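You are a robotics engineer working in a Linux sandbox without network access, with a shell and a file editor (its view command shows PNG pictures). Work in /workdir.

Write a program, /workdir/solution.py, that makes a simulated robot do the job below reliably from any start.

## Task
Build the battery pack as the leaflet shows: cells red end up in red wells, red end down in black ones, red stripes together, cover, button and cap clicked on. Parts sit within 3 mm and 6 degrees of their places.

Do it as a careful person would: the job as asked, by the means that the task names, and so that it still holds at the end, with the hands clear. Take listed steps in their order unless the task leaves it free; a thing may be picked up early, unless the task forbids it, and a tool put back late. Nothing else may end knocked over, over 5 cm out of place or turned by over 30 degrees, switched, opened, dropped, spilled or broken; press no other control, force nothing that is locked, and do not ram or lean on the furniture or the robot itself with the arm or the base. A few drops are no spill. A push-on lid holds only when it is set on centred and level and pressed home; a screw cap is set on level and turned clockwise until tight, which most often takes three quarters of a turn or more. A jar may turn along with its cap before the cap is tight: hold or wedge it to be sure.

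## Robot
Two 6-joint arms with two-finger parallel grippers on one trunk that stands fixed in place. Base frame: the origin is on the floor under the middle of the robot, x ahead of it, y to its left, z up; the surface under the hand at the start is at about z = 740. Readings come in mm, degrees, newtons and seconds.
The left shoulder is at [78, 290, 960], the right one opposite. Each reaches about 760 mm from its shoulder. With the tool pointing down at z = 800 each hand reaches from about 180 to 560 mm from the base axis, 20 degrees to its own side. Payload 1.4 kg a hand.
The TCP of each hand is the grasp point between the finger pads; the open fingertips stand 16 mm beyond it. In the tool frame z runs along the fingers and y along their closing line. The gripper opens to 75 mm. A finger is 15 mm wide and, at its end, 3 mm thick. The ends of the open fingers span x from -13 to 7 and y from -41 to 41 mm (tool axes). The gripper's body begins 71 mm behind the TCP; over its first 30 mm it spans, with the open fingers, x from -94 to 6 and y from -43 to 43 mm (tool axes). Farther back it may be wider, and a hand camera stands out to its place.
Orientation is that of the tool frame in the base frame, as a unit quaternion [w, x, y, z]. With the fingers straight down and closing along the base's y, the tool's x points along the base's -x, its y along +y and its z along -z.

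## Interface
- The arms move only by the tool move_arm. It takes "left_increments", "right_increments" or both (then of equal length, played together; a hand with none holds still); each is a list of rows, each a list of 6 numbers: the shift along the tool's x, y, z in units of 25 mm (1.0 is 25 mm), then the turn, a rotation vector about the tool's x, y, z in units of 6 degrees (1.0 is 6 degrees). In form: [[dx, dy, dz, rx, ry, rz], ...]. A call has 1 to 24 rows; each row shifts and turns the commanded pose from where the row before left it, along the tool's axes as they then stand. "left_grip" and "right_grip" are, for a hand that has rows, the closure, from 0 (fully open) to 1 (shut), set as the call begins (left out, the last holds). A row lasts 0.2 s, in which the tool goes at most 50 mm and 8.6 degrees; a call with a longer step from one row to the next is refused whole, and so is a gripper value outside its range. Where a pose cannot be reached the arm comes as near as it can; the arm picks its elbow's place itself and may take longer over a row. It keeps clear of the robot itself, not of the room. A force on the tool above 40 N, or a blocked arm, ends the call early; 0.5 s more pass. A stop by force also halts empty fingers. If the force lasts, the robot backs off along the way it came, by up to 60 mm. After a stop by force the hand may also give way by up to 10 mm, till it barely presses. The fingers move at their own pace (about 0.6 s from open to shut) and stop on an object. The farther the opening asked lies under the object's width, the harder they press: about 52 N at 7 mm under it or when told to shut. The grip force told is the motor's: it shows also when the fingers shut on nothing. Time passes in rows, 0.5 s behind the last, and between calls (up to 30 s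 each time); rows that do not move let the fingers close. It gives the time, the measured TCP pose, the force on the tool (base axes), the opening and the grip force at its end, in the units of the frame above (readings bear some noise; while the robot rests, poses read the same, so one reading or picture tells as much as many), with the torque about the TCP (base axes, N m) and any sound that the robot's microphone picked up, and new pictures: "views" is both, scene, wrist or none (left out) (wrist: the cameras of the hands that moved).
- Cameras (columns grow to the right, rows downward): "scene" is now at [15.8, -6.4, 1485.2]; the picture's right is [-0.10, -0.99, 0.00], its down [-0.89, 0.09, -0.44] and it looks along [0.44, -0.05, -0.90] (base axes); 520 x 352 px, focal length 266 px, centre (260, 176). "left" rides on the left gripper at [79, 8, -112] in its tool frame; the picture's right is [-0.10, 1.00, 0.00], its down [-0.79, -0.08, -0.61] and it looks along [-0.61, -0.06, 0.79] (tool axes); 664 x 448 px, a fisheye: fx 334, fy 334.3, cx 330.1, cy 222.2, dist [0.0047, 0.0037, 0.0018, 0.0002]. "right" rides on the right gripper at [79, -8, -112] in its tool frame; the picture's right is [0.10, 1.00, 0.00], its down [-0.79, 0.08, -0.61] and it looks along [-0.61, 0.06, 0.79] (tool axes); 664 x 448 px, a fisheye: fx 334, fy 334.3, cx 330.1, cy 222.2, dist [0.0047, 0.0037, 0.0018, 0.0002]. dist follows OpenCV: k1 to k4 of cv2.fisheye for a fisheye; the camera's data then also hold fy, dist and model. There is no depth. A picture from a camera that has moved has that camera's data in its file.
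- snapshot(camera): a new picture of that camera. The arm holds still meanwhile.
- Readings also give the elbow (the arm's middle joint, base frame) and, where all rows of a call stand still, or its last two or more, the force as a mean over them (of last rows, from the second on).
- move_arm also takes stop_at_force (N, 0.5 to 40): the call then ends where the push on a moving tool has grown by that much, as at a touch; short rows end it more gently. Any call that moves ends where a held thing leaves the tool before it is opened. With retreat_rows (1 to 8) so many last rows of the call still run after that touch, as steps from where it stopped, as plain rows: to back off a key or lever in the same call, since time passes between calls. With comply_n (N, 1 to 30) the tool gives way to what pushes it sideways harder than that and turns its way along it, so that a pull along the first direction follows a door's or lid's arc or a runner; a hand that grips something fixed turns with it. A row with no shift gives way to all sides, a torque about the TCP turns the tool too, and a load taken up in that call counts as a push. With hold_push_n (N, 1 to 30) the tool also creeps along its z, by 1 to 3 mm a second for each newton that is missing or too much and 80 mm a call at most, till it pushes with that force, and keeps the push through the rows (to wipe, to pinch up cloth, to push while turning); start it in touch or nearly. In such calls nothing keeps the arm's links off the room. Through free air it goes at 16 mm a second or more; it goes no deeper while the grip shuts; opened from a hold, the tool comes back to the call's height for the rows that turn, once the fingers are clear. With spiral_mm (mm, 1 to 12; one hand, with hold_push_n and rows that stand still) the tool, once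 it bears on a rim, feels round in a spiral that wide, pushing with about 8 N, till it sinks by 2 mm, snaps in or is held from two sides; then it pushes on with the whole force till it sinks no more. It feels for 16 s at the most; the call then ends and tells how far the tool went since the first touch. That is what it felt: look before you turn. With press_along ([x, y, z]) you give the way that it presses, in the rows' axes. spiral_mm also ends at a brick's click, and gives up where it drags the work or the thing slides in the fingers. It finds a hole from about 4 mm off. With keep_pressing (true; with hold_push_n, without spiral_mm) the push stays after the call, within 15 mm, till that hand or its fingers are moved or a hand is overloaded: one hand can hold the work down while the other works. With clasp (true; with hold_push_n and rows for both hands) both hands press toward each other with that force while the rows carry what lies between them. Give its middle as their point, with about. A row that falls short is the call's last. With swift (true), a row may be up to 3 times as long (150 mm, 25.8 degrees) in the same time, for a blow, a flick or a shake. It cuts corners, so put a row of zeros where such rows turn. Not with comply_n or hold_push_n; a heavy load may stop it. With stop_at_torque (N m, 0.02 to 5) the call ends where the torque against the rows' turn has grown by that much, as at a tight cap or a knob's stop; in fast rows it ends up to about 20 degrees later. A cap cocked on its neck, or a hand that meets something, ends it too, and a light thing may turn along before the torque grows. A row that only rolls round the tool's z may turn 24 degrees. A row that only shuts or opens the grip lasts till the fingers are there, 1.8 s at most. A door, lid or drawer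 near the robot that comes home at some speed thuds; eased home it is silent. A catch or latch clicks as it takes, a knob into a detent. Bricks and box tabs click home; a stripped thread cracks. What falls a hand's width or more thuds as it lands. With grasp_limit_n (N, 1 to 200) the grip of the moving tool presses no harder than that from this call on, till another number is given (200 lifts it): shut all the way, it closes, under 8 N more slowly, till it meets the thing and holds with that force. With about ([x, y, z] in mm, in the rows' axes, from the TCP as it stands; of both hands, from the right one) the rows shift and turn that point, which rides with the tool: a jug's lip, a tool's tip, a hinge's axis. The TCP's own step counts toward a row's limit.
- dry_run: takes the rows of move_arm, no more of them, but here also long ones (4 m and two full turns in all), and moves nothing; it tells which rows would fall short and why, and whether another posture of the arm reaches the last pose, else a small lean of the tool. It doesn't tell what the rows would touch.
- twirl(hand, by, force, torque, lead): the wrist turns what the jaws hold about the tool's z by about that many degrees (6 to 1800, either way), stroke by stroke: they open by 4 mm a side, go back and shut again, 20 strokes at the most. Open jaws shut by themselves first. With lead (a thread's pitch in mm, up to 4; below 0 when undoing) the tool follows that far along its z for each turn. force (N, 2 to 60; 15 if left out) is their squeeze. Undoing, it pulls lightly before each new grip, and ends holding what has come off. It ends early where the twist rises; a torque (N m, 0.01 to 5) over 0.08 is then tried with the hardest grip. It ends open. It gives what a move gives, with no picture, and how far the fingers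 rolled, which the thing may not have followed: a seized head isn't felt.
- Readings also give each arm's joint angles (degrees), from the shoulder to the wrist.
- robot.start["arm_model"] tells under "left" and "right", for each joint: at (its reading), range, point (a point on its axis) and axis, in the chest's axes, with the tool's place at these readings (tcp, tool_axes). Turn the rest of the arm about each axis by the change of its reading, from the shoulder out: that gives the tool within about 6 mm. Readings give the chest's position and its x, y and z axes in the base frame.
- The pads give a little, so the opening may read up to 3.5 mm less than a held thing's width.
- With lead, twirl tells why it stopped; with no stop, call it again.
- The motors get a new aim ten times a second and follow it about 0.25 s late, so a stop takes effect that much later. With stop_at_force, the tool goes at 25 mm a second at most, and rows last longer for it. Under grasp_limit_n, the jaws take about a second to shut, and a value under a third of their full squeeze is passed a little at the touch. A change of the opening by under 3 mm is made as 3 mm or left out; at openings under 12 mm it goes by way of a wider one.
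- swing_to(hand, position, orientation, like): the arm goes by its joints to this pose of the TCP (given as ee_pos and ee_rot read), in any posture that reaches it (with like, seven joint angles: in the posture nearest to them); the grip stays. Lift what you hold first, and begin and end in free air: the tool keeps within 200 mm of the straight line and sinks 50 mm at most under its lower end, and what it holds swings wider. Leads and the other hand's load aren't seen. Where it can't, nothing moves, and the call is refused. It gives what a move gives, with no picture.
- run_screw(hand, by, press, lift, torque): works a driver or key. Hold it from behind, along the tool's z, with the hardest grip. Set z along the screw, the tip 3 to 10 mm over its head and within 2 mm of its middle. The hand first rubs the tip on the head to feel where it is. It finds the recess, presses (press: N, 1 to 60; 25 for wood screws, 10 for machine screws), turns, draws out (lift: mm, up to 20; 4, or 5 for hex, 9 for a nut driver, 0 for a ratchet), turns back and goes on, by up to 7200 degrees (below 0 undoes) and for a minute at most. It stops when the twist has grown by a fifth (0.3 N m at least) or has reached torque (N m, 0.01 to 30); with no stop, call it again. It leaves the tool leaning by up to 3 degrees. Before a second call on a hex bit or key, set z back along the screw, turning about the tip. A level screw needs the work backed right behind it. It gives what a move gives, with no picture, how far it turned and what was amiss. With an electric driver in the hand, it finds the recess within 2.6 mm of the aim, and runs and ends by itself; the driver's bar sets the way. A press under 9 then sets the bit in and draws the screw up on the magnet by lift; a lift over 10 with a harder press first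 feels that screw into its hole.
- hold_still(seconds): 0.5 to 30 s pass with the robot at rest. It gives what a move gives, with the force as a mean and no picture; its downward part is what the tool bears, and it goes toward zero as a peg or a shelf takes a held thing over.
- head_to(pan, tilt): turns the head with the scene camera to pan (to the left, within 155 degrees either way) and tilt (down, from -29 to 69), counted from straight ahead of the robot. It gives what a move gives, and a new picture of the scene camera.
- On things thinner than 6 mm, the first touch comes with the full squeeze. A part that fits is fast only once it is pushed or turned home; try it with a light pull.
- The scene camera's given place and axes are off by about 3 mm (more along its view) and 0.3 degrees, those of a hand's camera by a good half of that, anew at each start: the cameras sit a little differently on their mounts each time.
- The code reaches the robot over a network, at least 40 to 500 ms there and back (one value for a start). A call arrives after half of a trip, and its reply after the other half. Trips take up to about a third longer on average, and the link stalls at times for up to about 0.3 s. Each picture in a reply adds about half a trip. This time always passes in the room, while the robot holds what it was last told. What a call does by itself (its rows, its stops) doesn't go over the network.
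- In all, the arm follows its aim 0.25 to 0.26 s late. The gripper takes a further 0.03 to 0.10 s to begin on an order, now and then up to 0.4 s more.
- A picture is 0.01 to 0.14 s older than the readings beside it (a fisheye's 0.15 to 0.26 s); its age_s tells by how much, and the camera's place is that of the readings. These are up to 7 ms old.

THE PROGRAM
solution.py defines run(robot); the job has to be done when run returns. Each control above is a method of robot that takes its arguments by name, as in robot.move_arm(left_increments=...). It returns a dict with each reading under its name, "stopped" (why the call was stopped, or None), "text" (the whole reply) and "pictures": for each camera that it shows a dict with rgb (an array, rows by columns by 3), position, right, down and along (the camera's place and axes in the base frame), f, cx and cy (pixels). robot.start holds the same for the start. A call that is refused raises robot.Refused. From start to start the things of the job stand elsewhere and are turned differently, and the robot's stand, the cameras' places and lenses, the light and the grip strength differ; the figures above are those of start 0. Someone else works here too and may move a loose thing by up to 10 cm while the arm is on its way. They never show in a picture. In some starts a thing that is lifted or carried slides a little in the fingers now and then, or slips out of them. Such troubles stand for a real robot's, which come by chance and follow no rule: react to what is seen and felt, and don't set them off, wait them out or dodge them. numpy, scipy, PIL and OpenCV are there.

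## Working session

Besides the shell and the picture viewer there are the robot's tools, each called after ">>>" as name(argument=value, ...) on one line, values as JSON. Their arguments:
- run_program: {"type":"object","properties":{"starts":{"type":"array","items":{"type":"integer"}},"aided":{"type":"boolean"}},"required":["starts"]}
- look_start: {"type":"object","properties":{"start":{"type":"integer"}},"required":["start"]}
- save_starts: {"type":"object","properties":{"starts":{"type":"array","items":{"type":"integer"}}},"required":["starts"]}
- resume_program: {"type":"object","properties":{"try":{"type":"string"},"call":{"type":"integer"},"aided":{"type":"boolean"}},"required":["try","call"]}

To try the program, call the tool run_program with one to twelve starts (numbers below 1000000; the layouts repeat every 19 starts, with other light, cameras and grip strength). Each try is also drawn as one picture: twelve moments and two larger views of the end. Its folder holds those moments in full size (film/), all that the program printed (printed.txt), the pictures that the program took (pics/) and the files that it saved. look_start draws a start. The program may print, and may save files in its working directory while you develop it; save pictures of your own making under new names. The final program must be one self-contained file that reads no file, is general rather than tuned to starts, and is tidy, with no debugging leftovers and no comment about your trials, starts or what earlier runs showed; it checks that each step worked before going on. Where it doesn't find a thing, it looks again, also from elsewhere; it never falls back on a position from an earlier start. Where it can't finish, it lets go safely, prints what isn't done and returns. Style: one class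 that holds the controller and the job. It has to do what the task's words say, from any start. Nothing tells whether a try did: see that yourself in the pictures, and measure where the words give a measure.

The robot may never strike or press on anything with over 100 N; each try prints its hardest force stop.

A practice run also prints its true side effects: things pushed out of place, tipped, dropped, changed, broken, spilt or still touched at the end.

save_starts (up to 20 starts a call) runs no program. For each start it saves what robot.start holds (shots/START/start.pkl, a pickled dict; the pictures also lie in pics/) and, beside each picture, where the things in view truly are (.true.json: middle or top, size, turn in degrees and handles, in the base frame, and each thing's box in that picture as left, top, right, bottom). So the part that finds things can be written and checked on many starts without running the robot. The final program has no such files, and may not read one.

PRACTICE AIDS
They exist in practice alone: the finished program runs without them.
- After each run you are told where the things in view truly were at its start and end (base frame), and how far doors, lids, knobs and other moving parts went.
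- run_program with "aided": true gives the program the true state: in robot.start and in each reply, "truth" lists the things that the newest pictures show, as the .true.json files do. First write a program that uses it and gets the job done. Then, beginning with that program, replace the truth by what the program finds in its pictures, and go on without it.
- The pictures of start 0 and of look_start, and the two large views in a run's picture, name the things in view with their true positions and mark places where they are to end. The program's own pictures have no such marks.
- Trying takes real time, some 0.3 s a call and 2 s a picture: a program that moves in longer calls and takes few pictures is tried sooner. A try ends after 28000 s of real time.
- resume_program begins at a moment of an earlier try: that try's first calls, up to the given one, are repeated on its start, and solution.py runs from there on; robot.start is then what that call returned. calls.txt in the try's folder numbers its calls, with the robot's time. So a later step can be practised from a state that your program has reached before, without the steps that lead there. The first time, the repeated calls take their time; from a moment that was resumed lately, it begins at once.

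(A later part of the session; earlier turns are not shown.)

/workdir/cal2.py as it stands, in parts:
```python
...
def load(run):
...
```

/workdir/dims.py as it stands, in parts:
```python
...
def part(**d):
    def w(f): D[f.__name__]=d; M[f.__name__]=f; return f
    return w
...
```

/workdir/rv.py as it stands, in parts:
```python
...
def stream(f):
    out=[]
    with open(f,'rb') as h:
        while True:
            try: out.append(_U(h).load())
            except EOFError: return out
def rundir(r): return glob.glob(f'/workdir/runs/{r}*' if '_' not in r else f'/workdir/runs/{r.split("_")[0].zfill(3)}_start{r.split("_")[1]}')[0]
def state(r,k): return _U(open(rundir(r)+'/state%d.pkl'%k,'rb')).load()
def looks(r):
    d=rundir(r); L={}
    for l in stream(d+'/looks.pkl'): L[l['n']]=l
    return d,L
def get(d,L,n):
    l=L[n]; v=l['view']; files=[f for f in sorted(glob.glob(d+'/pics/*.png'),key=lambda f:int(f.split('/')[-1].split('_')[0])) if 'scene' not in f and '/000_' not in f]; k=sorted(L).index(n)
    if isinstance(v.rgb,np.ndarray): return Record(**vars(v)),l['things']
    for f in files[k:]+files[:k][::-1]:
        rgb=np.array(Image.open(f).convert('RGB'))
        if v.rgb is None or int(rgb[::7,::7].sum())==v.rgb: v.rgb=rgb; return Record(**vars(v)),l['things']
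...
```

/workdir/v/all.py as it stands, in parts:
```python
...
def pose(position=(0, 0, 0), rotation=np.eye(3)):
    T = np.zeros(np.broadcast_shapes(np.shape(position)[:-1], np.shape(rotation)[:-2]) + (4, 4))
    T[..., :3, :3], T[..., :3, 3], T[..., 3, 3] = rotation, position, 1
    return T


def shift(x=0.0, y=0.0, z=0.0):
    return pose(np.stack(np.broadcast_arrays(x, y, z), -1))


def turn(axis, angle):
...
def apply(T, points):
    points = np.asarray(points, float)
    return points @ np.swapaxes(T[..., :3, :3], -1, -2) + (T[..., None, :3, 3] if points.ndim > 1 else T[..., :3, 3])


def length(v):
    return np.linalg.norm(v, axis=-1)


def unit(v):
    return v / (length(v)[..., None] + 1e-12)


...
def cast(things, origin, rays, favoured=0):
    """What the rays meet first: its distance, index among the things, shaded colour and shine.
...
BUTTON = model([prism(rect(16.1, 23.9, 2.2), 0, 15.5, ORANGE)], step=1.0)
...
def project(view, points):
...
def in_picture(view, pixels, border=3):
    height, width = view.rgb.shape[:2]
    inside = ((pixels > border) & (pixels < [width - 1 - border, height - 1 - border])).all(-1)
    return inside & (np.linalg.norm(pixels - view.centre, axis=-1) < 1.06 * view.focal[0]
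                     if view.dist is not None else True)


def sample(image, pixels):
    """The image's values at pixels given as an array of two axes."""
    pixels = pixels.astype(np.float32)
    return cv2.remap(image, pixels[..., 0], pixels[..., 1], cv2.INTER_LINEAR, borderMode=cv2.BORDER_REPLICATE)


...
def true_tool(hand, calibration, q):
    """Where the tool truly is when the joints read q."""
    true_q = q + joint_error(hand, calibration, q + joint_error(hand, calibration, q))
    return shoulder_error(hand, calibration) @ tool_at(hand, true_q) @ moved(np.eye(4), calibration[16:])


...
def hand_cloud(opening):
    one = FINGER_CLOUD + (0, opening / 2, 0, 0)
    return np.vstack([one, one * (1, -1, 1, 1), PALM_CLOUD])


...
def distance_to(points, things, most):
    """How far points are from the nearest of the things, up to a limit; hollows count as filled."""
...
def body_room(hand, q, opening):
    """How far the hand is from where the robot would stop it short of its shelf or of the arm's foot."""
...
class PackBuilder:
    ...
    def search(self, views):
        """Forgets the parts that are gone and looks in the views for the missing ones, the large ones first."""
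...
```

View /workdir/v/a.png

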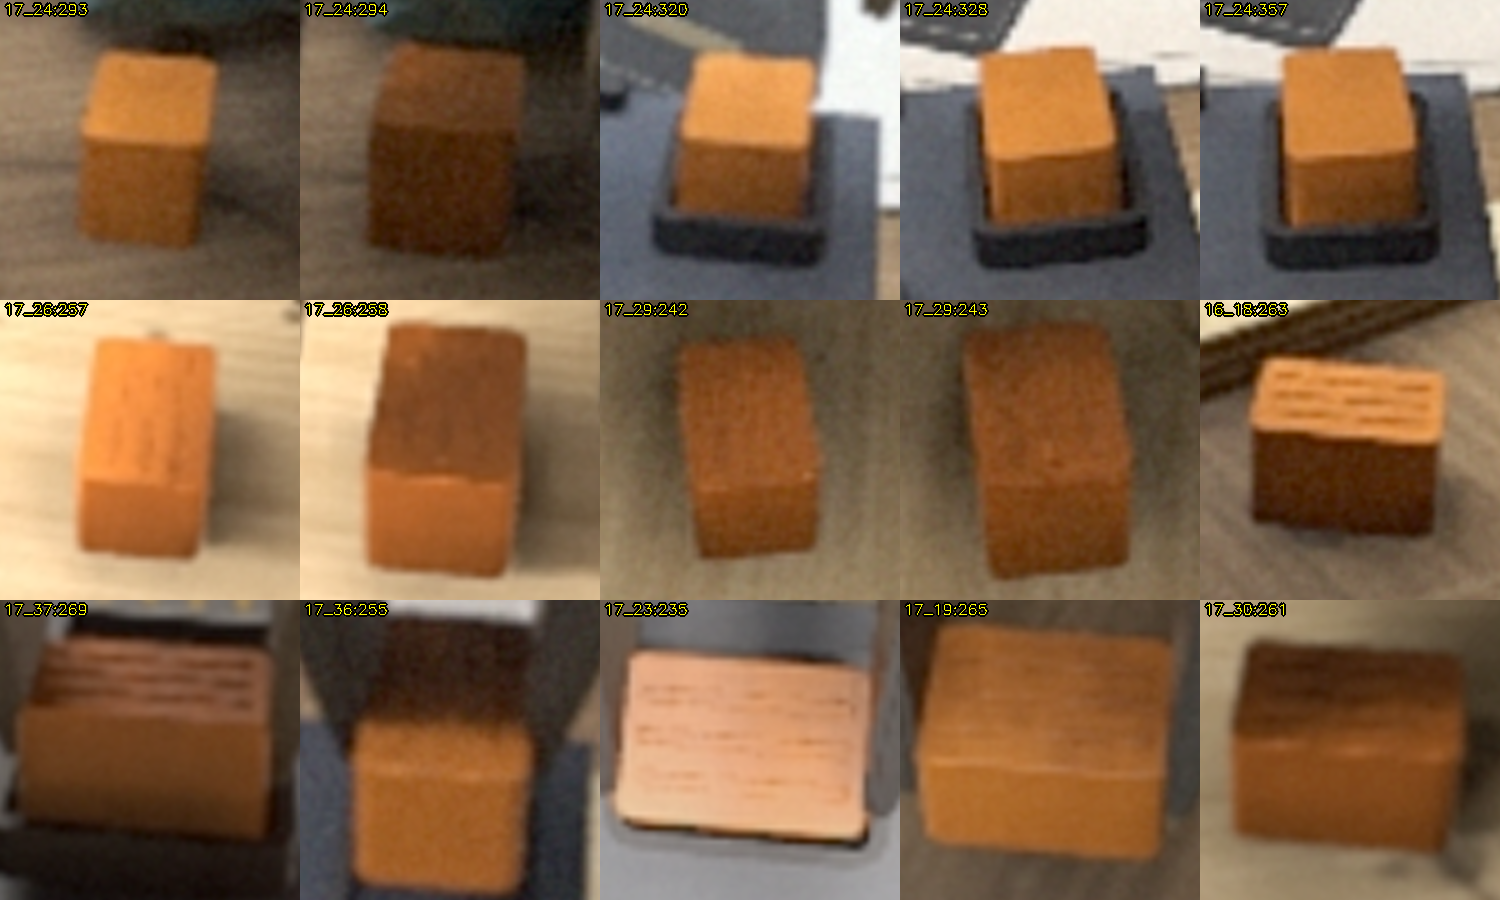

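```bash
cd /workdir; grep -h -A6 "TAKE button" runs/01[67]_*/log.txt | grep -E "TAKE button|jaws 0" | awk '/TAKE/{w=$9} /jaws/{print w,$6}' | sort | uniq -c | tr '\n' ';'; for f in runs/01[4567]_*/log.txt; do grep -E "TAKE button|jaws 0" $f | grep -A1 "TAKE button" | grep -A1 "w 16.1" | grep jaws | head -1 | sed "s|^|$f |"; done; cat > rib.py <<'E'
from rv import *
import os
def faces(v,part,others):
    out=[]
    for k in range(4):
        F=part.pose@pose(BUTTON.middle)@turn('y',90*k)@shift(z=7.8)
        g=np.stack(np.meshgrid(np.arange(-6.5,6.6,.25),np.linspace(-8,8,17),[0.],indexing='ij'),-1)[:,:,0]
        P=apply(F,g); to=unit(v.pose[:3,3]-F[:3,3]); loc=to@F[:3,:3]
        if loc[2]<.25: continue
        px=project(v,P); 
        if not in_picture(v,px).all(): continue
        hit=cast([part,*others,*v.blockers],v.pose[:3,3],unit(P[::6,::4].reshape(-1,3)-v.pose[:3,3]))
        if (hit.thing!=0).mean()>.05: continue
        im=np.log(sample(v.rgb.astype(np.float32),px)[...,:2].sum(-1)+20); prof=im.mean(1)
        out.append((k,loc,length(v.pose[:3,3]-F[:3,3]),prof))
    return out
R=[]
for d in sorted(glob.glob('runs/01[67]_*')):
    r=d[5:8]+'_'+d.split('start')[1]; d,L=looks(r)
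    for n,l in L.items():
        c=[t for t in l['things'] if t.model is BUTTON]
        if c and length(c[0].pose[:3,3]-l['view'].pose[:3,3])<260 and l['tag']=='refit' and l['things'][-1].model is BUTTON:
            v,th=get(d,L,n); part=th[-1]
            for f in faces(v,part,th[:-1]): R.append((r,n,*f))
pickle.dump(R,open('v/rib.pkl','wb')); print(len(R))
E
python3 rib.py
```

```text
runs/014_start0/log.txt 337 918s   jaws 0.0 -> 15.0, 52 N
runs/016_start13/log.txt 261 674s   jaws 0.0 -> 14.9, 54 N
runs/016_start14/log.txt 279 731s   jaws 0.0 -> 15.0, 54 N
runs/016_start2/log.txt 296 807s   jaws 0.0 -> 14.8, 56 N
runs/016_start3/log.txt 254 666s   jaws 0.0 -> 14.9, 57 N
runs/016_start6/log.txt 274 758s   jaws 0.0 -> 14.8, 52 N
runs/016_start8/log.txt 265 711s   jaws 0.0 -> 14.9, 56 N
runs/016_start9/log.txt 282 766s   jaws 0.0 -> 15.0, 56 N
runs/017_start24/log.txt 296 857s   jaws 0.0 -> 14.8, 57 N
runs/017_start26/log.txt 260 704s   jaws 0.0 -> 15.0, 58 N
runs/017_start29/log.txt 245 779s   jaws 0.0 -> 15.0, 50 N
runs/017_start34/log.txt 272 748s   jaws 0.0 -> 14.8, 54 N
runs/017_start35/log.txt 360 1065s   jaws 0.0 -> 14.8, 59 N
runs/017_start36/log.txt 253 735s   jaws 0.0 -> 14.8, 59 N
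108
```

```bash
cd /workdir; cat > t.py <<'E'
import pickle,numpy as np
np.set_printoptions(suppress=True,precision=2,linewidth=200)
R=pickle.load(open('v/rib.pkl','rb')); x=np.arange(-6.5,6.6,.25)
from scipy.ndimage import gaussian_filter1d as G
def amp(prof,p):
    m=abs(x)<=5.8; A=np.c_[np.cos(2*np.pi*x/p),np.sin(2*np.pi*x/p),np.vander(x,4)][m]; c=np.linalg.lstsq(A,prof[m],rcond=None)[0]; return np.hypot(*c[:2])
top=[r for r in R if r[2]==0 and r[0]!='017_24']
print([(p,round(np.median([amp(r[5],p) for r in top])*100,2)) for p in (2.5,3,3.25,3.5,3.75,4,4.25,4.5,5)])
for name,S in (('top',top),('top24',[r for r in R if r[2]==0 and r[0]=='017_24'][:8]),('side',[r for r in R if r[2]!=0 and r[0]!='017_24']),('side24',[r for r in R if r[2]!=0 and r[0]=='017_24'])):
    print(name); print('; '.join('%s:%d k%d a%.1f d%.0f %.1f'%(r[0][2:],r[1],r[2],r[3][0],r[4],100*amp(r[5],3.75)) for r in S))
E
python3 t.py
```

```text
[(2.5, np.float64(0.58)), (3, np.float64(0.44)), (3.25, np.float64(1.19)), (3.5, np.float64(1.5)), (3.75, np.float64(1.75)), (4, np.float64(1.89)), (4.25, np.float64(1.89)), (4.5, np.float64(1.84)), (5, np.float64(1.39))]
top
6_13:258 k0 a0.0 d191 1.9; 6_13:259 k0 a0.0 d161 1.1; 6_14:276 k0 a-0.0 d186 0.8; 6_14:277 k0 a-0.1 d159 1.5; 6_14:285 k0 a-0.0 d183 1.2; 6_14:287 k0 a-0.0 d193 1.1; 6_14:288 k0 a-0.1 d165 0.4; 6_18:263 k0 a-0.8 d194 6.4; 6_18:266 k0 a-0.8 d193 6.8; 6_18:269 k0 a-0.8 d192 6.8; 6_18:272 k0 a0.8 d193 6.7; 6_18:275 k0 a-0.8 d193 6.4; 6_18:278 k0 a-0.8 d193 6.7; 6_18:281 k0 a-0.8 d192 6.6; 6_18:284 k0 a-0.8 d193 6.5; 6_18:287 k0 a0.8 d193 6.5; 6_18:290 k0 a-0.8 d193 6.4; 6_18:293 k0 a0.8 d193 6.3; 6_18:296 k0 a-0.8 d193 6.6; 6_2:293 k0 a0.0 d196 1.6; 6_2:294 k0 a0.0 d169 2.2; 6_2:309 k0 a0.1 d192 1.5; 6_3:251 k0 a-0.0 d196 1.9; 6_6:271 k0 a-0.0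 d191 1.2; 6_6:272 k0 a-0.0 d163 1.6; 6_8:262 k0 a0.1 d188 1.8; 6_8:263 k0 a0.1 d162 0.2; 6_9:279 k0 a0.0 d192 0.2; 6_9:280 k0 a0.1 d167 1.1; 6_9:293 k0 a0.0 d191 1.4; 7_19:261 k0 a-0.4 d187 1.2; 7_19:262 k0 a-0.5 d161 0.9; 7_23:229 k0 a-0.1 d186 1.9; 7_23:230 k0 a-0.1 d158 1.7; 7_26:257 k0 a0.0 d190 2.0; 7_26:258 k0 a0.0 d163 1.0; 7_29:242 k0 a-0.0 d190 1.3; 7_29:243 k0 a-0.0 d163 1.7; 7_30:260 k0 a-0.6 d187 2.3; 7_30:261 k0 a-0.7 d159 4.2; 7_30:273 k0 a-0.7 d186 4.2; 7_31:261 k0 a0.6 d188 8.4; 7_31:262 k0 a0.7 d161 9.4; 7_34:266 k0 a-0.1 d193 0.3; 7_34:269 k0 a-0.0 d194 1.7; 7_34:270 k0 a-0.1 d166 2.5; 7_35:348 k0 a-0.0 d192 1.6; 7_35:349 k0 a-0.1 d165 2.7; 7_35:357 k0 a-0.1 d193 1.6; 7_35:358 k0 a-0.1 d165 1.4; 7_36:250 k0 a0.1 d191 0.7; 7_36:251 k0 a0.0 d163 1.2; 7_37:260 k0 a-0.8 d192 4.2; 7_37:261 k0 a-0.9 d165 5.6
top24
7_24:293 k0 a-0.0 d201 0.1; 7_24:294 k0 a-0.1 d174 0.7; 7_24:320 k0 a-0.1 d198 0.5; 7_24:328 k0 a-0.0 d195 0.1; 7_24:329 k0 a-0.1 d169 0.9; 7_24:357 k0 a-0.0 d196 0.1; 7_24:366 k0 a0.0 d194 0.6; 7_24:367 k0 a0.0 d169 0.5
side
6_18:263 k3 a0.6 d192 0.8; 6_18:266 k3 a0.6 d191 0.4; 6_18:269 k3 a0.6 d190 1.3; 6_18:272 k1 a-0.6 d191 1.4; 6_18:275 k3 a0.6 d191 0.1; 6_18:278 k3 a0.6 d191 0.5; 6_18:281 k3 a0.6 d190 0.1; 6_18:284 k3 a0.6 d191 1.5; 6_18:287 k1 a-0.6 d191 1.3; 6_18:290 k3 a0.6 d191 1.4; 6_18:293 k1 a-0.6 d191 0.8; 6_18:296 k3 a0.6 d191 1.1; 7_19:261 k3 a0.9 d191 0.9; 7_19:262 k3 a0.9 d164 0.1; 7_30:260 k3 a0.8 d188 0.2; 7_30:261 k3 a0.8 d160 0.1; 7_31:261 k1 a-0.8 d189 0.6; 7_31:262 k1 a-0.8 d161 0.4; 7_37:260 k3 a0.6 d191 0.2; 7_37:261 k3 a0.5 d162 0.7
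side24
```

```bash
cd /workdir; sed -n '/^21[5-9] /p;/^22[0-3] /p' runs/017_start24/log.txt | cut -c1-150 | tail -16; echo ---35; sed -n '/^22[2-9] /p;/^23[0-9] /p;/^24[2-9] /p;/^25[0-9] /p' runs/017_start35/log.txt | cut -c1-170 | sed 's/  */ /g'
```

```text
217 628s   look l 0.72/531 jump [-2.2  0.  -0.7] 
217 628s   refit CARRIER 0.68/564/0.94 [ 0.2  0.2  0.1 -0.   0.  -0.1] 
217 628s   refit bar 0.91/414/1.00 [ 0.3 -0.5  0.4  0.3  0.7 -0.1] 
217 628s  sits True [0.5 1.4 1.1 0.1 0.4 0.2] pack [ nan  nan 100.  nan  nan  nan  nan  98.  nan  nan  nan  nan  89.  99.]
217 628s == seat 14 wide bus bar
217 628s SETBACK no wide bus bar can be taken
218 632s   look l 0.74/677 jump [-0.2 -0.3 -0.3] 
219 635s   look l 0.72/686 jump [-1.7  2.3  0.2] 
219 635s search: missing [] cpu 1
219 635s TAKE wide bus bar right grasp 2 w 1.2 skew 0 seats True cost 8.3 [ 282.1 -154.2   -0.3]
221 645s   look r 0.80/327 jump [ 1.  -0.3 -0.3] 
221 645s   refit bar 0.75/187/1.00 [ 0.8  2.2  0.3 -0.6 -0.1  0.5] 
222 647s   glide miss [-2.1  0.8 -0.9] F [0 0 1]
222 647s   look r 0.83/267 jump [-0.2 -0.1  0.2] 
222 647s   refit bar 0.80/186/1.00 [ 0.1  0.2  0.1  0.  -0.1  0.2] 
223 649s   glide miss [-1.2  0.5 -0.5] F [ 0 -1  0]
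---35
222 621s jaws 0.0 -> 0.4, 59 N
223 623s glide miss [ 0.8 -0. 0.3] F [ 1 -1 -1]
223 623s look r 0.64/383 jump [-0.3 0.2 0. ] held 0.82 [-0.8 -0.1 -0.3 0.1 -1.5 -0.1]
223 623s INSERT 14
226 631s look r 0.71/261 jump [-0.7 -2.1 -0.4] held 0.84 [-1.5 -0.1 0. -0.2 -0.9 0.3]
229 635s look r 0.73/253 jump [-0.5 -0.1 0. ] held 0.86 [-1.8 -0.1 0.2 -0.3 -0.8 0.5]
232 638s look r 0.63/263 jump [ 0. 0.4 -0.2] held 0.83 [-1.8 -0.1 -0.1 -0.2 -0.8 0.5]
232 638s TRAVEL FAILED right
232 638s SETBACK the arm did not get there
232 638s SET DOWN [215.6 80.6 0. ] [0. 0. 1.]
233 644s look r 0.63/305 jump [-1.2 -0.5 0.6] held 0.78 [-1.2 -0.2 -0.3 0.2 -2.4 0.4]
234 646s glide miss [-1.2 0.3 2.8] F [-1 -1 1]
236 648s jaws 15.2 -> 15.5, 0 N
237 651s glide miss [-1.6 0.3 1. ] F [2 0 0]
237 651s look r 0.62/437 jump [ 1. -0.7 0.2] 
237 651s refit bar 0.80/196/1.00 [-1.1 0.1 0.3 0. -1.3 -0.3] 
237 651s TAKE wide bus bar left grasp 2 w 1.2 skew -16 seats True cost 9.7 [215.5 79.7 0.3]
239 661s look l 0.83/252 jump [ 0.1 -1.1 0.9] 
239 661s refit bar 0.86/222/1.00 [ 0.1 -0.6 0.1 0.1 0.2 0.5] 
242 666s jaws 0.0 -> 0.4, 59 N
243 668s glide miss [ 0. 0.4 -0.1] F [ 0 0 -1]
243 668s look l 0.86/133 jump [-0.1 0.5 -0.5] held 0.82 [ 1.1 -0.1 0.1 -0. 0.3 -0. ]
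243 668s INSERT 14
244 672s STOPPED move_arm stopped in row 6 (left hand): the held thing left the tool; the commanded pose is now the measured one | 'clock: 671.7\nleft_ee_pos: [496.7, -50
244 672s SOUND thud
246 673s look l 0.83/135 jump [ 0.7 0.3 -1.3] held 0.42 [ 1.1 -0.1 0.1 -0. 0.3 -0. ]
247 678s look l 0.72/460 jump [-1.3 -0.8 1.7] held 0.58 [-3.1 3.2 -8.8 -1.2 3.5 -1.5] SLID
247 678s refit CARRIER 0.67/393/0.93 [ 0. -0.1 -0.1 -0. -0. 0.4] 
248 681s glide miss [-0.4 -0.9 0.1] F [0 0 2]
248 681s look l 0.68/461 jump [ 0.1 -0.3 -0.2] held 0.61 [-10.5 4.7 -10.8 0.3 16.6 -0.1] SLID
248 681s refit CARRIER 0.67/515/0.85 [-0.1 -0.1 -0.2 0.1 -0. 0.2] 
249 686s glide miss [ 9.8 -8.1 15.5] F [0 0 4]
249 686s look l 0.58/437 jump [ 0.3 -0.1 1.2] held 0.69 [-3.7 5.4 -4. 2.5 25.2 -0.5] SLID
249 686s lower False height 5.0 off [ 9.8 11.1]
250 693s push 4 N moved [-14.1 8.8 0. -6.1 1.8 2. ] F [0 0 4]
251 694s glide miss [-0.2 -1.2 -0.4] F [ 3 1 -2]
252 695s glide miss [ 0.1 -0.5 -0.7] F [-1 0 1]
252 695s look l 0.63/313 jump [ 0. -0.4 -1.4] held 0.83 [ 6.2 5.1 -13.4 -2.8 24.3 -5.6] SLID
252 695s refit CARRIER 0.72/273/0.90 [-0.1 -0.1 -0. 0. 0. 0.3] 
253 699s glide miss [ 2.3 -3.8 4.8] F [0 0 3]
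253 699s look l 0.61/326 jump [0.9 2. 0.4] held 0.36 [ 6.4 4.8 -13.8 -2.8 26.4 -6. ]
253 699s lower False height 2.4 off [1.8 3.1]
254 706s push 4 N moved [-7. 1.3 -0.4 -1.2 2. -0.4] F [0 1 3]
255 707s glide miss [ 0.5 -1. 1.3] F [-1 0 -1]
256 708s glide miss [ 1.8 -1. 0.6] F [-2 0 1]
256 708s SETBACK the wide bus bar is not in the fingers
257 713s look l 0.72/662 jump [ 0.4 0.4 -1. ] 
259 722s look r 0.72/508 jump [0.4 0.6 0.1] 
259 722s search: missing [] cpu 1
259 722s TAKE wide bus bar left grasp 5 w 1.2 skew 16 seats True cost 11.0 [201.9 69.7 0.1]
```

```bash
cd /workdir; sed -n '/^31[4-9] /p;/^32[0-9] /p;/^34[7-9] /p;/^35[0-2] /p;/^37[1-5] /p' runs/017_start35/log.txt | cut -c1-190 | sed 's/  */ /g'; echo; sed -n '/^10[3-9] /p;/^11[0-9] /p' runs/017_start19/log.txt | cut -c1-150 | sed 's/  */ /g'
```

```text
315 882s look l 0.70/248 jump [-0.8 0.3 -0.7] 
315 882s refit COVER 0.66/758/0.94 [-0.3 0.2 -0.2 -0.2 0.3 0. ] 
316 884s glide miss [-0.8 -0.2 -2.3] F [0 1 0]
316 884s look l 0.68/124 jump [-0.2 -0.2 0.5] 
316 884s refit COVER 0.66/777/0.92 [ 0.1 0.3 0.4 -0.1 0.1 -0.1] 
317 886s glide miss [ 0.2 0.4 -0.9] F [0 1 1]
318 888s jaws 0.0 -> 56.5, 59 N
319 890s glide miss [ 0.2 0.7 -1.1] F [ 0 0 -2]
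319 890s look l 0.82/117 jump [-0.2 -0.5 -0.4] held 0.38 [ 0.6 0. -0.9 0. 0.1 0. ] SLID
319 890s INSERT 16
321 898s SETBACK the cover slipped out
322 902s STOPPED move_arm stopped in row 15 (left hand): the arm was blocked; the commanded pose is now the measured one | 'clock: 902.1\nleft_ee_pos: [442.6, 118.9, 930.9]\nleft_ee_rot: [0.
324 907s look l 0.31/489 jump [ 0.2 -0.3 0.8] 
325 910s STOPPED move_arm stopped in row 10 (left hand): the held thing left the tool; the commanded pose is now the measured one | 'clock: 909.9\nleft_ee_pos: [403.8, 104.6, 930.5]\nleft_ee
327 914s look l 0.41/634 jump [0. 0. 0.] 
327 914s search: missing ['cover'] cpu 70
328 947s look l 0.35/537 jump [-0. 0. 0.] 
328 947s search: missing ['cover'] cpu 104
329 980s look l 0.37/415 jump [0. 0. 0.] 
329 980s search: missing [] cpu 2
329 980s TAKE cover left grasp 4 w 57 skew 0 seats True cost 2.1 [-0.8 0.2 16.1]
347 1028s glide miss [ 1.5 -1.1 1.3] F [0 1 0]
347 1028s look l 0.77/137 jump [-0.1 -1.7 -1. ] 
347 1028s == seat 17 button
347 1028s TAKE button left grasp 18 w 16.1 skew 0 seats True cost 2.9 [274.9 -55.1 0.3]
348 1032s look l 0.90/127 jump [-0.6 -0.2 0.9] 
348 1032s refit BUTTON 0.76/132/1.00 [ 0.1 -0.7 -0.2 -0.4 0.3 -1.2] 
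349 1035s glide miss [ 1.8 -2.6 5. ] F [1 1 0]
349 1035s look l 0.91/118 jump [ 0.7 0.6 -0.3] 
349 1035s refit BUTTON 0.77/125/1.00 [-0.1 -0.4 -0.1 -0.2 -0. 0.6] 
350 1037s glide miss [ 2.8 -3.2 5.3] F [0 1 0]
351 1038s jaws 30.1 -> 30.2, 0 N
352 1039s glide miss [-0.4 1.4 -2.3] F [-1 1 0]
352 1039s SETBACK the jaws missed the button
371 1098s look l 0.89/127 jump [-0.4 1.9 0.5] 
371 1098s refit CAP 0.78/149/0.99 [ 0.4 -2.6 -0.9 -0. -0.1 0.4] 
372 1100s glide miss [ 3.9 -4.7 4.4] F [-6 6 0]
372 1100s look l 0.90/113 jump [-0.3 0.6 0.2] 
372 1100s refit CAP 0.68/148/0.99 [ 0.4 -0.2 0. -0.2 0.1 0.1] 
373 1102s glide miss [ 4.1 -2.3 5.7] F [-6 6 0]
374 1103s jaws 48.0 -> 47.5, 0 N
375 1104s glide miss [-1.9 1.8 -2. ] F [-3 2 0]
375 1104s SETBACK the jaws missed the cap

103 292s glide miss [-2.2 -0.7 -0.4] F [1 0 0]
103 292s look r 0.79/884 jump [-0.3 0.4 -0.3] held 0.67 [ 1.8 0.4 0.1 -0.2 0.5 0.1]
103 292s refit CRADLE 0.87/315/0.94 [ 0.1 0. 0.1 0. -0. -0.1] 
104 295s glide miss [0. 0.1 4.6] F [0 1 2]
104 295s look r 0.75/834 jump [ 0. -0. 0.4] held 0.56 [ 1.8 0.2 -0.1 -0. 0.4 0. ]
105 297s glide miss [-0.1 -0.2 -0.1] F [0 0 1]
105 297s look r 0.76/832 jump [-0.1 -0.2 -0.2] held 0.62 [ 1.1 0.4 -0.1 -0.2 -0.2 0.1]
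105 297s lower True height 9.9 off [-0. 0.2]
107 299s jaws 26.0 -> 25.7, 0 N
108 301s glide miss [ 0.4 -0.5 -0.4] F [ 1 0 -1]
108 301s look r 0.78/973 jump [ 1.2 -0.2 -0.1] 
108 301s refit CRADLE 0.88/321/0.96 [ 0.1 0. 0. -0. -0. -0.1] 
108 301s refit CELL 0.78/147/0.93 [-1.6 -1.3 0.8 -2.3 1.1 -0.3] 
109 304s look r 0.76/1110 jump [-0.4 0.5 -0.7] 
109 304s refit CRADLE 0.89/404/0.86 [ 0. 0. 0.1 0. -0. -0. ] 
109 304s refit CELL 0.71/242/0.71 [-0.9 0.5 -1. 0.7 3.3 1.5] 
109 304s sits False [-2.5 -0.9 -0.2 -1.6 4.3 1.5] pack [nan 96. 85. 90. 92. 93. 89.]
109 304s SETBACK the cell does not sit in its place
109 304s TAKE cell right grasp 5 w 18 skew 0 seats True cost 2.3 [ 44.1 -16.4 4.7]
110 308s look r 0.77/992 jump [ 0.2 -0.2 0.7] 
110 308s refit CELL 0.74/146/0.93 [ 0. 0.9 0.4 1.4 -0.8 -0.9] 
111 310s glide miss [-0.2 -1.1 -0.9] F [0 0 0]
111 310s look r 0.75/930 jump [-1. 1. 0.2] 
111 310s refit CELL 0.68/143/0.90 [-0.4 -0.3 0.4 0.1 -0.1 -0.1] 
112 312s glide miss [-0.4 -2.3 -1.9] F [-2 0 0]
113 313s jaws 0.0 -> 17.1, 52 N
114 314s STOPPED move_arm stopped in row 5 (right hand): the held thing left the tool; the commanded pose is now the measured one | 'clock: 314.3\nlef
115 315s glide miss [-0.8 -0.6 -0.4] F [-1 0 1]
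115 315s SETBACK the cell slipped out
116 318s look r 0.74/1092 jump [ 0.2 0.3 -0.5] 
117 320s look r 0.81/889 jump [ 1.3 -0.2 1.1] 
117 320s search: missing [] cpu 1
117 320s TAKE cell right grasp 5 w 18 skew 0 seats True cost 3.0 [ 41.4 -10.6 3.1]
118 324s look r 0.76/894 jump [-0.7 0.2 -0.2] 
118 324s refit CELL 0.83/136/0.95 [ 0.4 0. 0.5 -0. -0.4 -0.1] 
119 326s glide miss [-2.3 1.2 -0.6] F [-1 0 0]
119 326s look r 0.72/809 jump [-0.2 0.9 -0.1] 
119 326s refit CELL 0.76/133/0.95 [-0.4 -0.3 0.6 0.2 0.4 0.1] 
```

```bash
cd /workdir; cat > t.py <<'E'
from rv import *
np.set_printoptions(precision=2)
for r,ns in (('17_35',(224,227,348,349,350,351,352,371,372,373,374,375)),('16_14',(301,302,303))):
  for p in stream(rundir(r)+'/plays.pkl'):
    if p['n'] in ns: print(p['n'],p['hand'],len(p['rows']),'q0',p['q0'],'cmd',p['rows'][-1],'q1-cmd',p['q1']-p['rows'][-1],'room %.0f'%body_room(p['hand'],p['rows'],15).min())
for k in (16,17,18):
    S=state('17_35',k); print({h:(a.droop,a.friction) for h,a in S['arms'].items()})
E
python3 t.py; SC=1 Z=60 C=3 python3 rv.py 17_35 319 321r 324r 327r 329r 330r
```

```text
224 right 21 q0 [-16.62  10.74 149.44  13.59  46.1  -64.03] cmd [ 43.51  63.28  36.23  62.43  68.64 -41.9 ] q1-cmd [-1.9  -0.14  0.78  3.43  4.87 -0.08] room 40
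227 right 5 q0 [ 41.51  63.04  37.46  66.1   74.33 -41.86] cmd [ 43.51  63.28  36.23  62.02  68.24 -42.45] q1-cmd [-1.91  0.29  0.15  4.58  4.76 -0.06] room 246
348 left 12 q0 [ 22.36  24.36  92.88  50.69  75.77 -69.66] cmd [ 54.86  58.06  51.22  51.51  81.65 -34.8 ] q1-cmd [ 0.12 -0.55  0.11  0.1  -0.07  0.07] room 171
349 left 4 q0 [ 54.97  57.52  51.32  51.6   81.58 -34.73] cmd [ 55.11  61.9   50.05  48.08  80.69 -36.03] q1-cmd [ 0.01 -0.63  0.57 -0.25  0.41  0.42] room 171
350 left 5 q0 [ 55.12  61.27  50.63  47.83  81.1  -35.6 ] cmd [ 55.62  64.41  49.58  45.68  80.76 -34.59] q1-cmd [-0.15 -0.38  0.04  0.02  0.24 -0.2 ] room 168
351 left 1 q0 [ 55.47  64.02  49.61  45.71  81.   -34.79] cmd [ 55.62  64.41  49.58  45.68  80.76 -34.59] q1-cmd [-0.15 -0.36 -0.    0.02  0.13 -0.18] room 168
352 left 4 q0 [ 55.47  64.04  49.58  45.7   80.89 -34.77] cmd [ 54.49  57.36  51.72  51.39  80.56 -35.99] q1-cmd [ 0.06  0.41  0.59 -0.78  0.14  0.14] room 171
371 left 16 q0 [ 36.09  10.48 107.74  29.84 107.75  29.28] cmd [ 43.06  61.1   49.23  42.93  67.   -48.79] q1-cmd [-0.14  0.97 -1.58  1.11  0.2   0.06] room 150
372 left 3 q0 [ 42.92  62.07  47.65  44.03  67.2  -48.74] cmd [ 44.66  66.82  43.63  41.09  68.02 -46.53] q1-cmd [-0.08  0.76 -1.71  0.66 -0.24 -0.2 ] room 256
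373 left 4 q0 [ 44.58  67.59  41.92  41.75  67.78 -46.73] cmd [ 45.38  71.15  39.09  40.9   68.05 -45.4 ] q1-cmd [-0.18 -0.32  0.15 -0.26  0.05 -0.17] room 254
374 left 1 q0 [ 45.2   70.83  39.23  40.63  68.1  -45.57] cmd [ 45.38  71.15  39.09  40.9   68.05 -45.4 ] q1-cmd [-0.16 -0.05 -0.54  0.25 -0.06 -0.14] room 254
375 left 4 q0 [ 45.22  71.1   38.54  41.15  68.   -45.54] cmd [ 43.11  61.63  47.54  43.6   66.95 -47.99] q1-cmd [ 0.12  0.36  0.66 -0.65  0.24  0.19] room 258
301 left 13 q0 [ 26.82  34.93  74.13  44.1  104.34  22.2 ] cmd [ 51.93  62.32  44.55  58.71  86.03 -19.8 ] q1-cmd [-0.16  0.87 -2.13  1.1   0.23  0.01] room 179
302 left 3 q0 [ 51.76  63.19  42.42  59.81  86.27 -19.79] cmd [ 52.71  68.64  38.66  58.45  87.53 -18.46] q1-cmd [-0.4   0.98 -2.68  1.56 -0.3  -0.43] room 172
303 left 4 q0 [ 52.3   69.62  35.98  60.01  87.23 -18.89] cmd [ 52.92  71.96  36.37  57.41  87.44 -18.47] q1-cmd [-0.38  1.01 -3.07  1.98  0.05 -0.29] room 171
{'left': (array([-0.05, -0.1 , -0.24,  0.17, -0.08, -0.16]), array([0.12, 0.4 , 0.3 , 0.18, 0.22, 0.27])), 'right': (array([-0.  , -0.27,  0.11,  0.16, -0.02,  0.03]), array([0.19, 0.27, 0.23, 0.25, 0.2 , 0.17]))}
{'left': (array([-0.03, -0.26, -0.15,  0.05, -0.08, -0.07]), array([0.11, 0.29, 0.35, 0.26, 0.18, 0.25])), 'right': (array([ 0.07, -0.17,  0.02,  0.12, -0.02,  0.09]), array([0.21, 0.29, 0.29, 0.29, 0.17, 0.21]))}
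{'left': (array([ 0.01, -0.28, -0.17,  0.16,  0.03, -0.04]), array([0.1 , 0.33, 0.27, 0.28, 0.19, 0.25])), 'right': (array([ 0.12, -0.26,  0.1 ,  0.23, -0.03,  0.11]), array([0.27, 0.32, 0.32, 0.3 , 0.19, 0.28]))}
```

View /workdir/v/a.png

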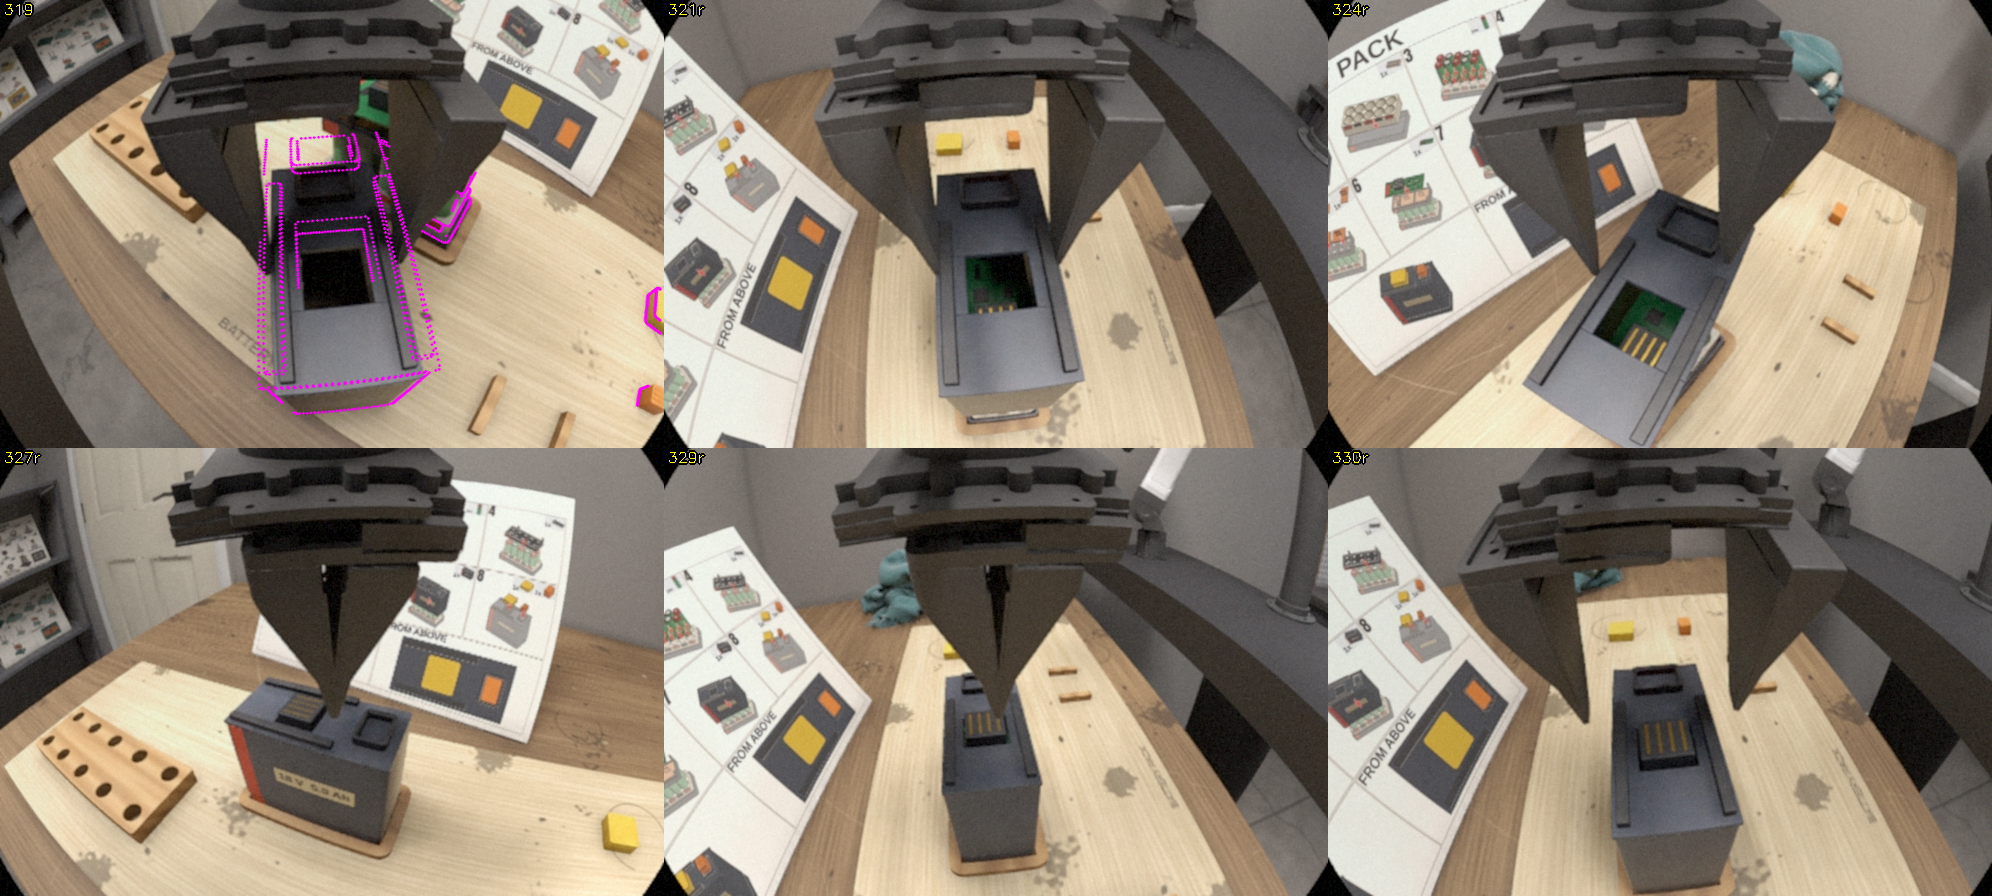

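```bash
cd /workdir; cat > t.py <<'E'
import re,glob,numpy as np
np.set_printoptions(suppress=True,precision=2)
P=[]
for f in glob.glob('runs/01[67]_*/log.txt'):
    cur=None
    for l in open(f):
        if 'TAKE' in l: cur=[]
        elif 'glide miss' in l and cur is not None: cur.append([float(x) for x in re.search(r'miss \[(.*?)\]',l).group(1).split()])
        elif ' jaws ' in l or 'SETB' in l:
            if cur and len(cur)==2: P.append(cur)
            cur=None
P=np.array(P); a,b=P[:,0],P[:,1]; print(len(P),a.std(0),b.std(0),b.mean(0),(a*b).sum(0)/(a*a).sum(0))
for g in (0,.3,.5,.7): print(g,(b-g*a).std(0),np.percentile(np.linalg.norm(b-g*a,axis=1),[50,90,99,100]))
for t in (.7,1.5): 
    s=np.sign(a)*np.maximum(abs(a)-t,0); print('soft',t,(b-s).std(0),np.percentile(np.linalg.norm(b-s,axis=1),[50,90,99,100]))
from rv import *
S=state('17_35',14); q=np.array([41.6,63.1,37,65.9,73.5,-42]); T=true_tool('right',S['arms']['right'].calibration,q); print(T)
for t in S['furniture']+S['pack'][11:]:
    c=hand_cloud(1); g=distance_to(apply(T,c[:,:3]),[t],100)-c[:,3]; print([k for k,v in globals().items() if v is t.model][0],g.min().round(),c[g.argmin()])
E
python3 t.py; SC=1 Z=60 C=2 python3 rv.py 17_35 226 232r
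```

```text
425 [1.08 0.93 1.32] [1.05 0.85 1.34] [ 0.06 -0.16  0.29] [0.45 0.33 0.57]
0 [1.05 0.85 1.34] [ 1.31  2.63  5.84 13.11]
0.3 [0.94 0.79 1.17] [ 1.22  2.43  4.59 13.01]
0.5 [0.93 0.81 1.12] [ 1.21  2.38  4.05 12.95]
0.7 [0.97 0.87 1.14] [ 1.28  2.51  4.16 12.9 ]
soft 0.7 [0.95 0.83 1.09] [ 1.21  2.31  4.03 13.08]
soft 1.5 [0.97 0.82 1.09] [ 1.26  2.36  3.78 13.11]
[[ -0.1  -1.    0.  450. ]
 [ -0.9   0.1   0.4  71.3]
 [ -0.4  -0.   -0.9 855.3]
 [  0.    0.    0.    1. ]]
BENCH 30.0 [ -44.    0. -230.   70.]
LEAFLET 30.0 [ -44.    0. -230.   70.]
TRUNK 30.0 [ -44.    0. -230.   70.]
GROUND 30.0 [ -44.    0. -230.   70.]
STAND 30.0 [ -44.    0. -230.   70.]
SURROUNDINGS 30.0 [ -44.    0. -230.   70.]
CELL 30.0 [ -44.    0. -230.   70.]
CARRIER 7.0 [-5.9 -3.2 16.   0. ]
NARROW_BAR 30.0 [ -44.    0. -230.   70.]
WIDE_BAR 30.0 [ -44.    0. -230.   70.]
```

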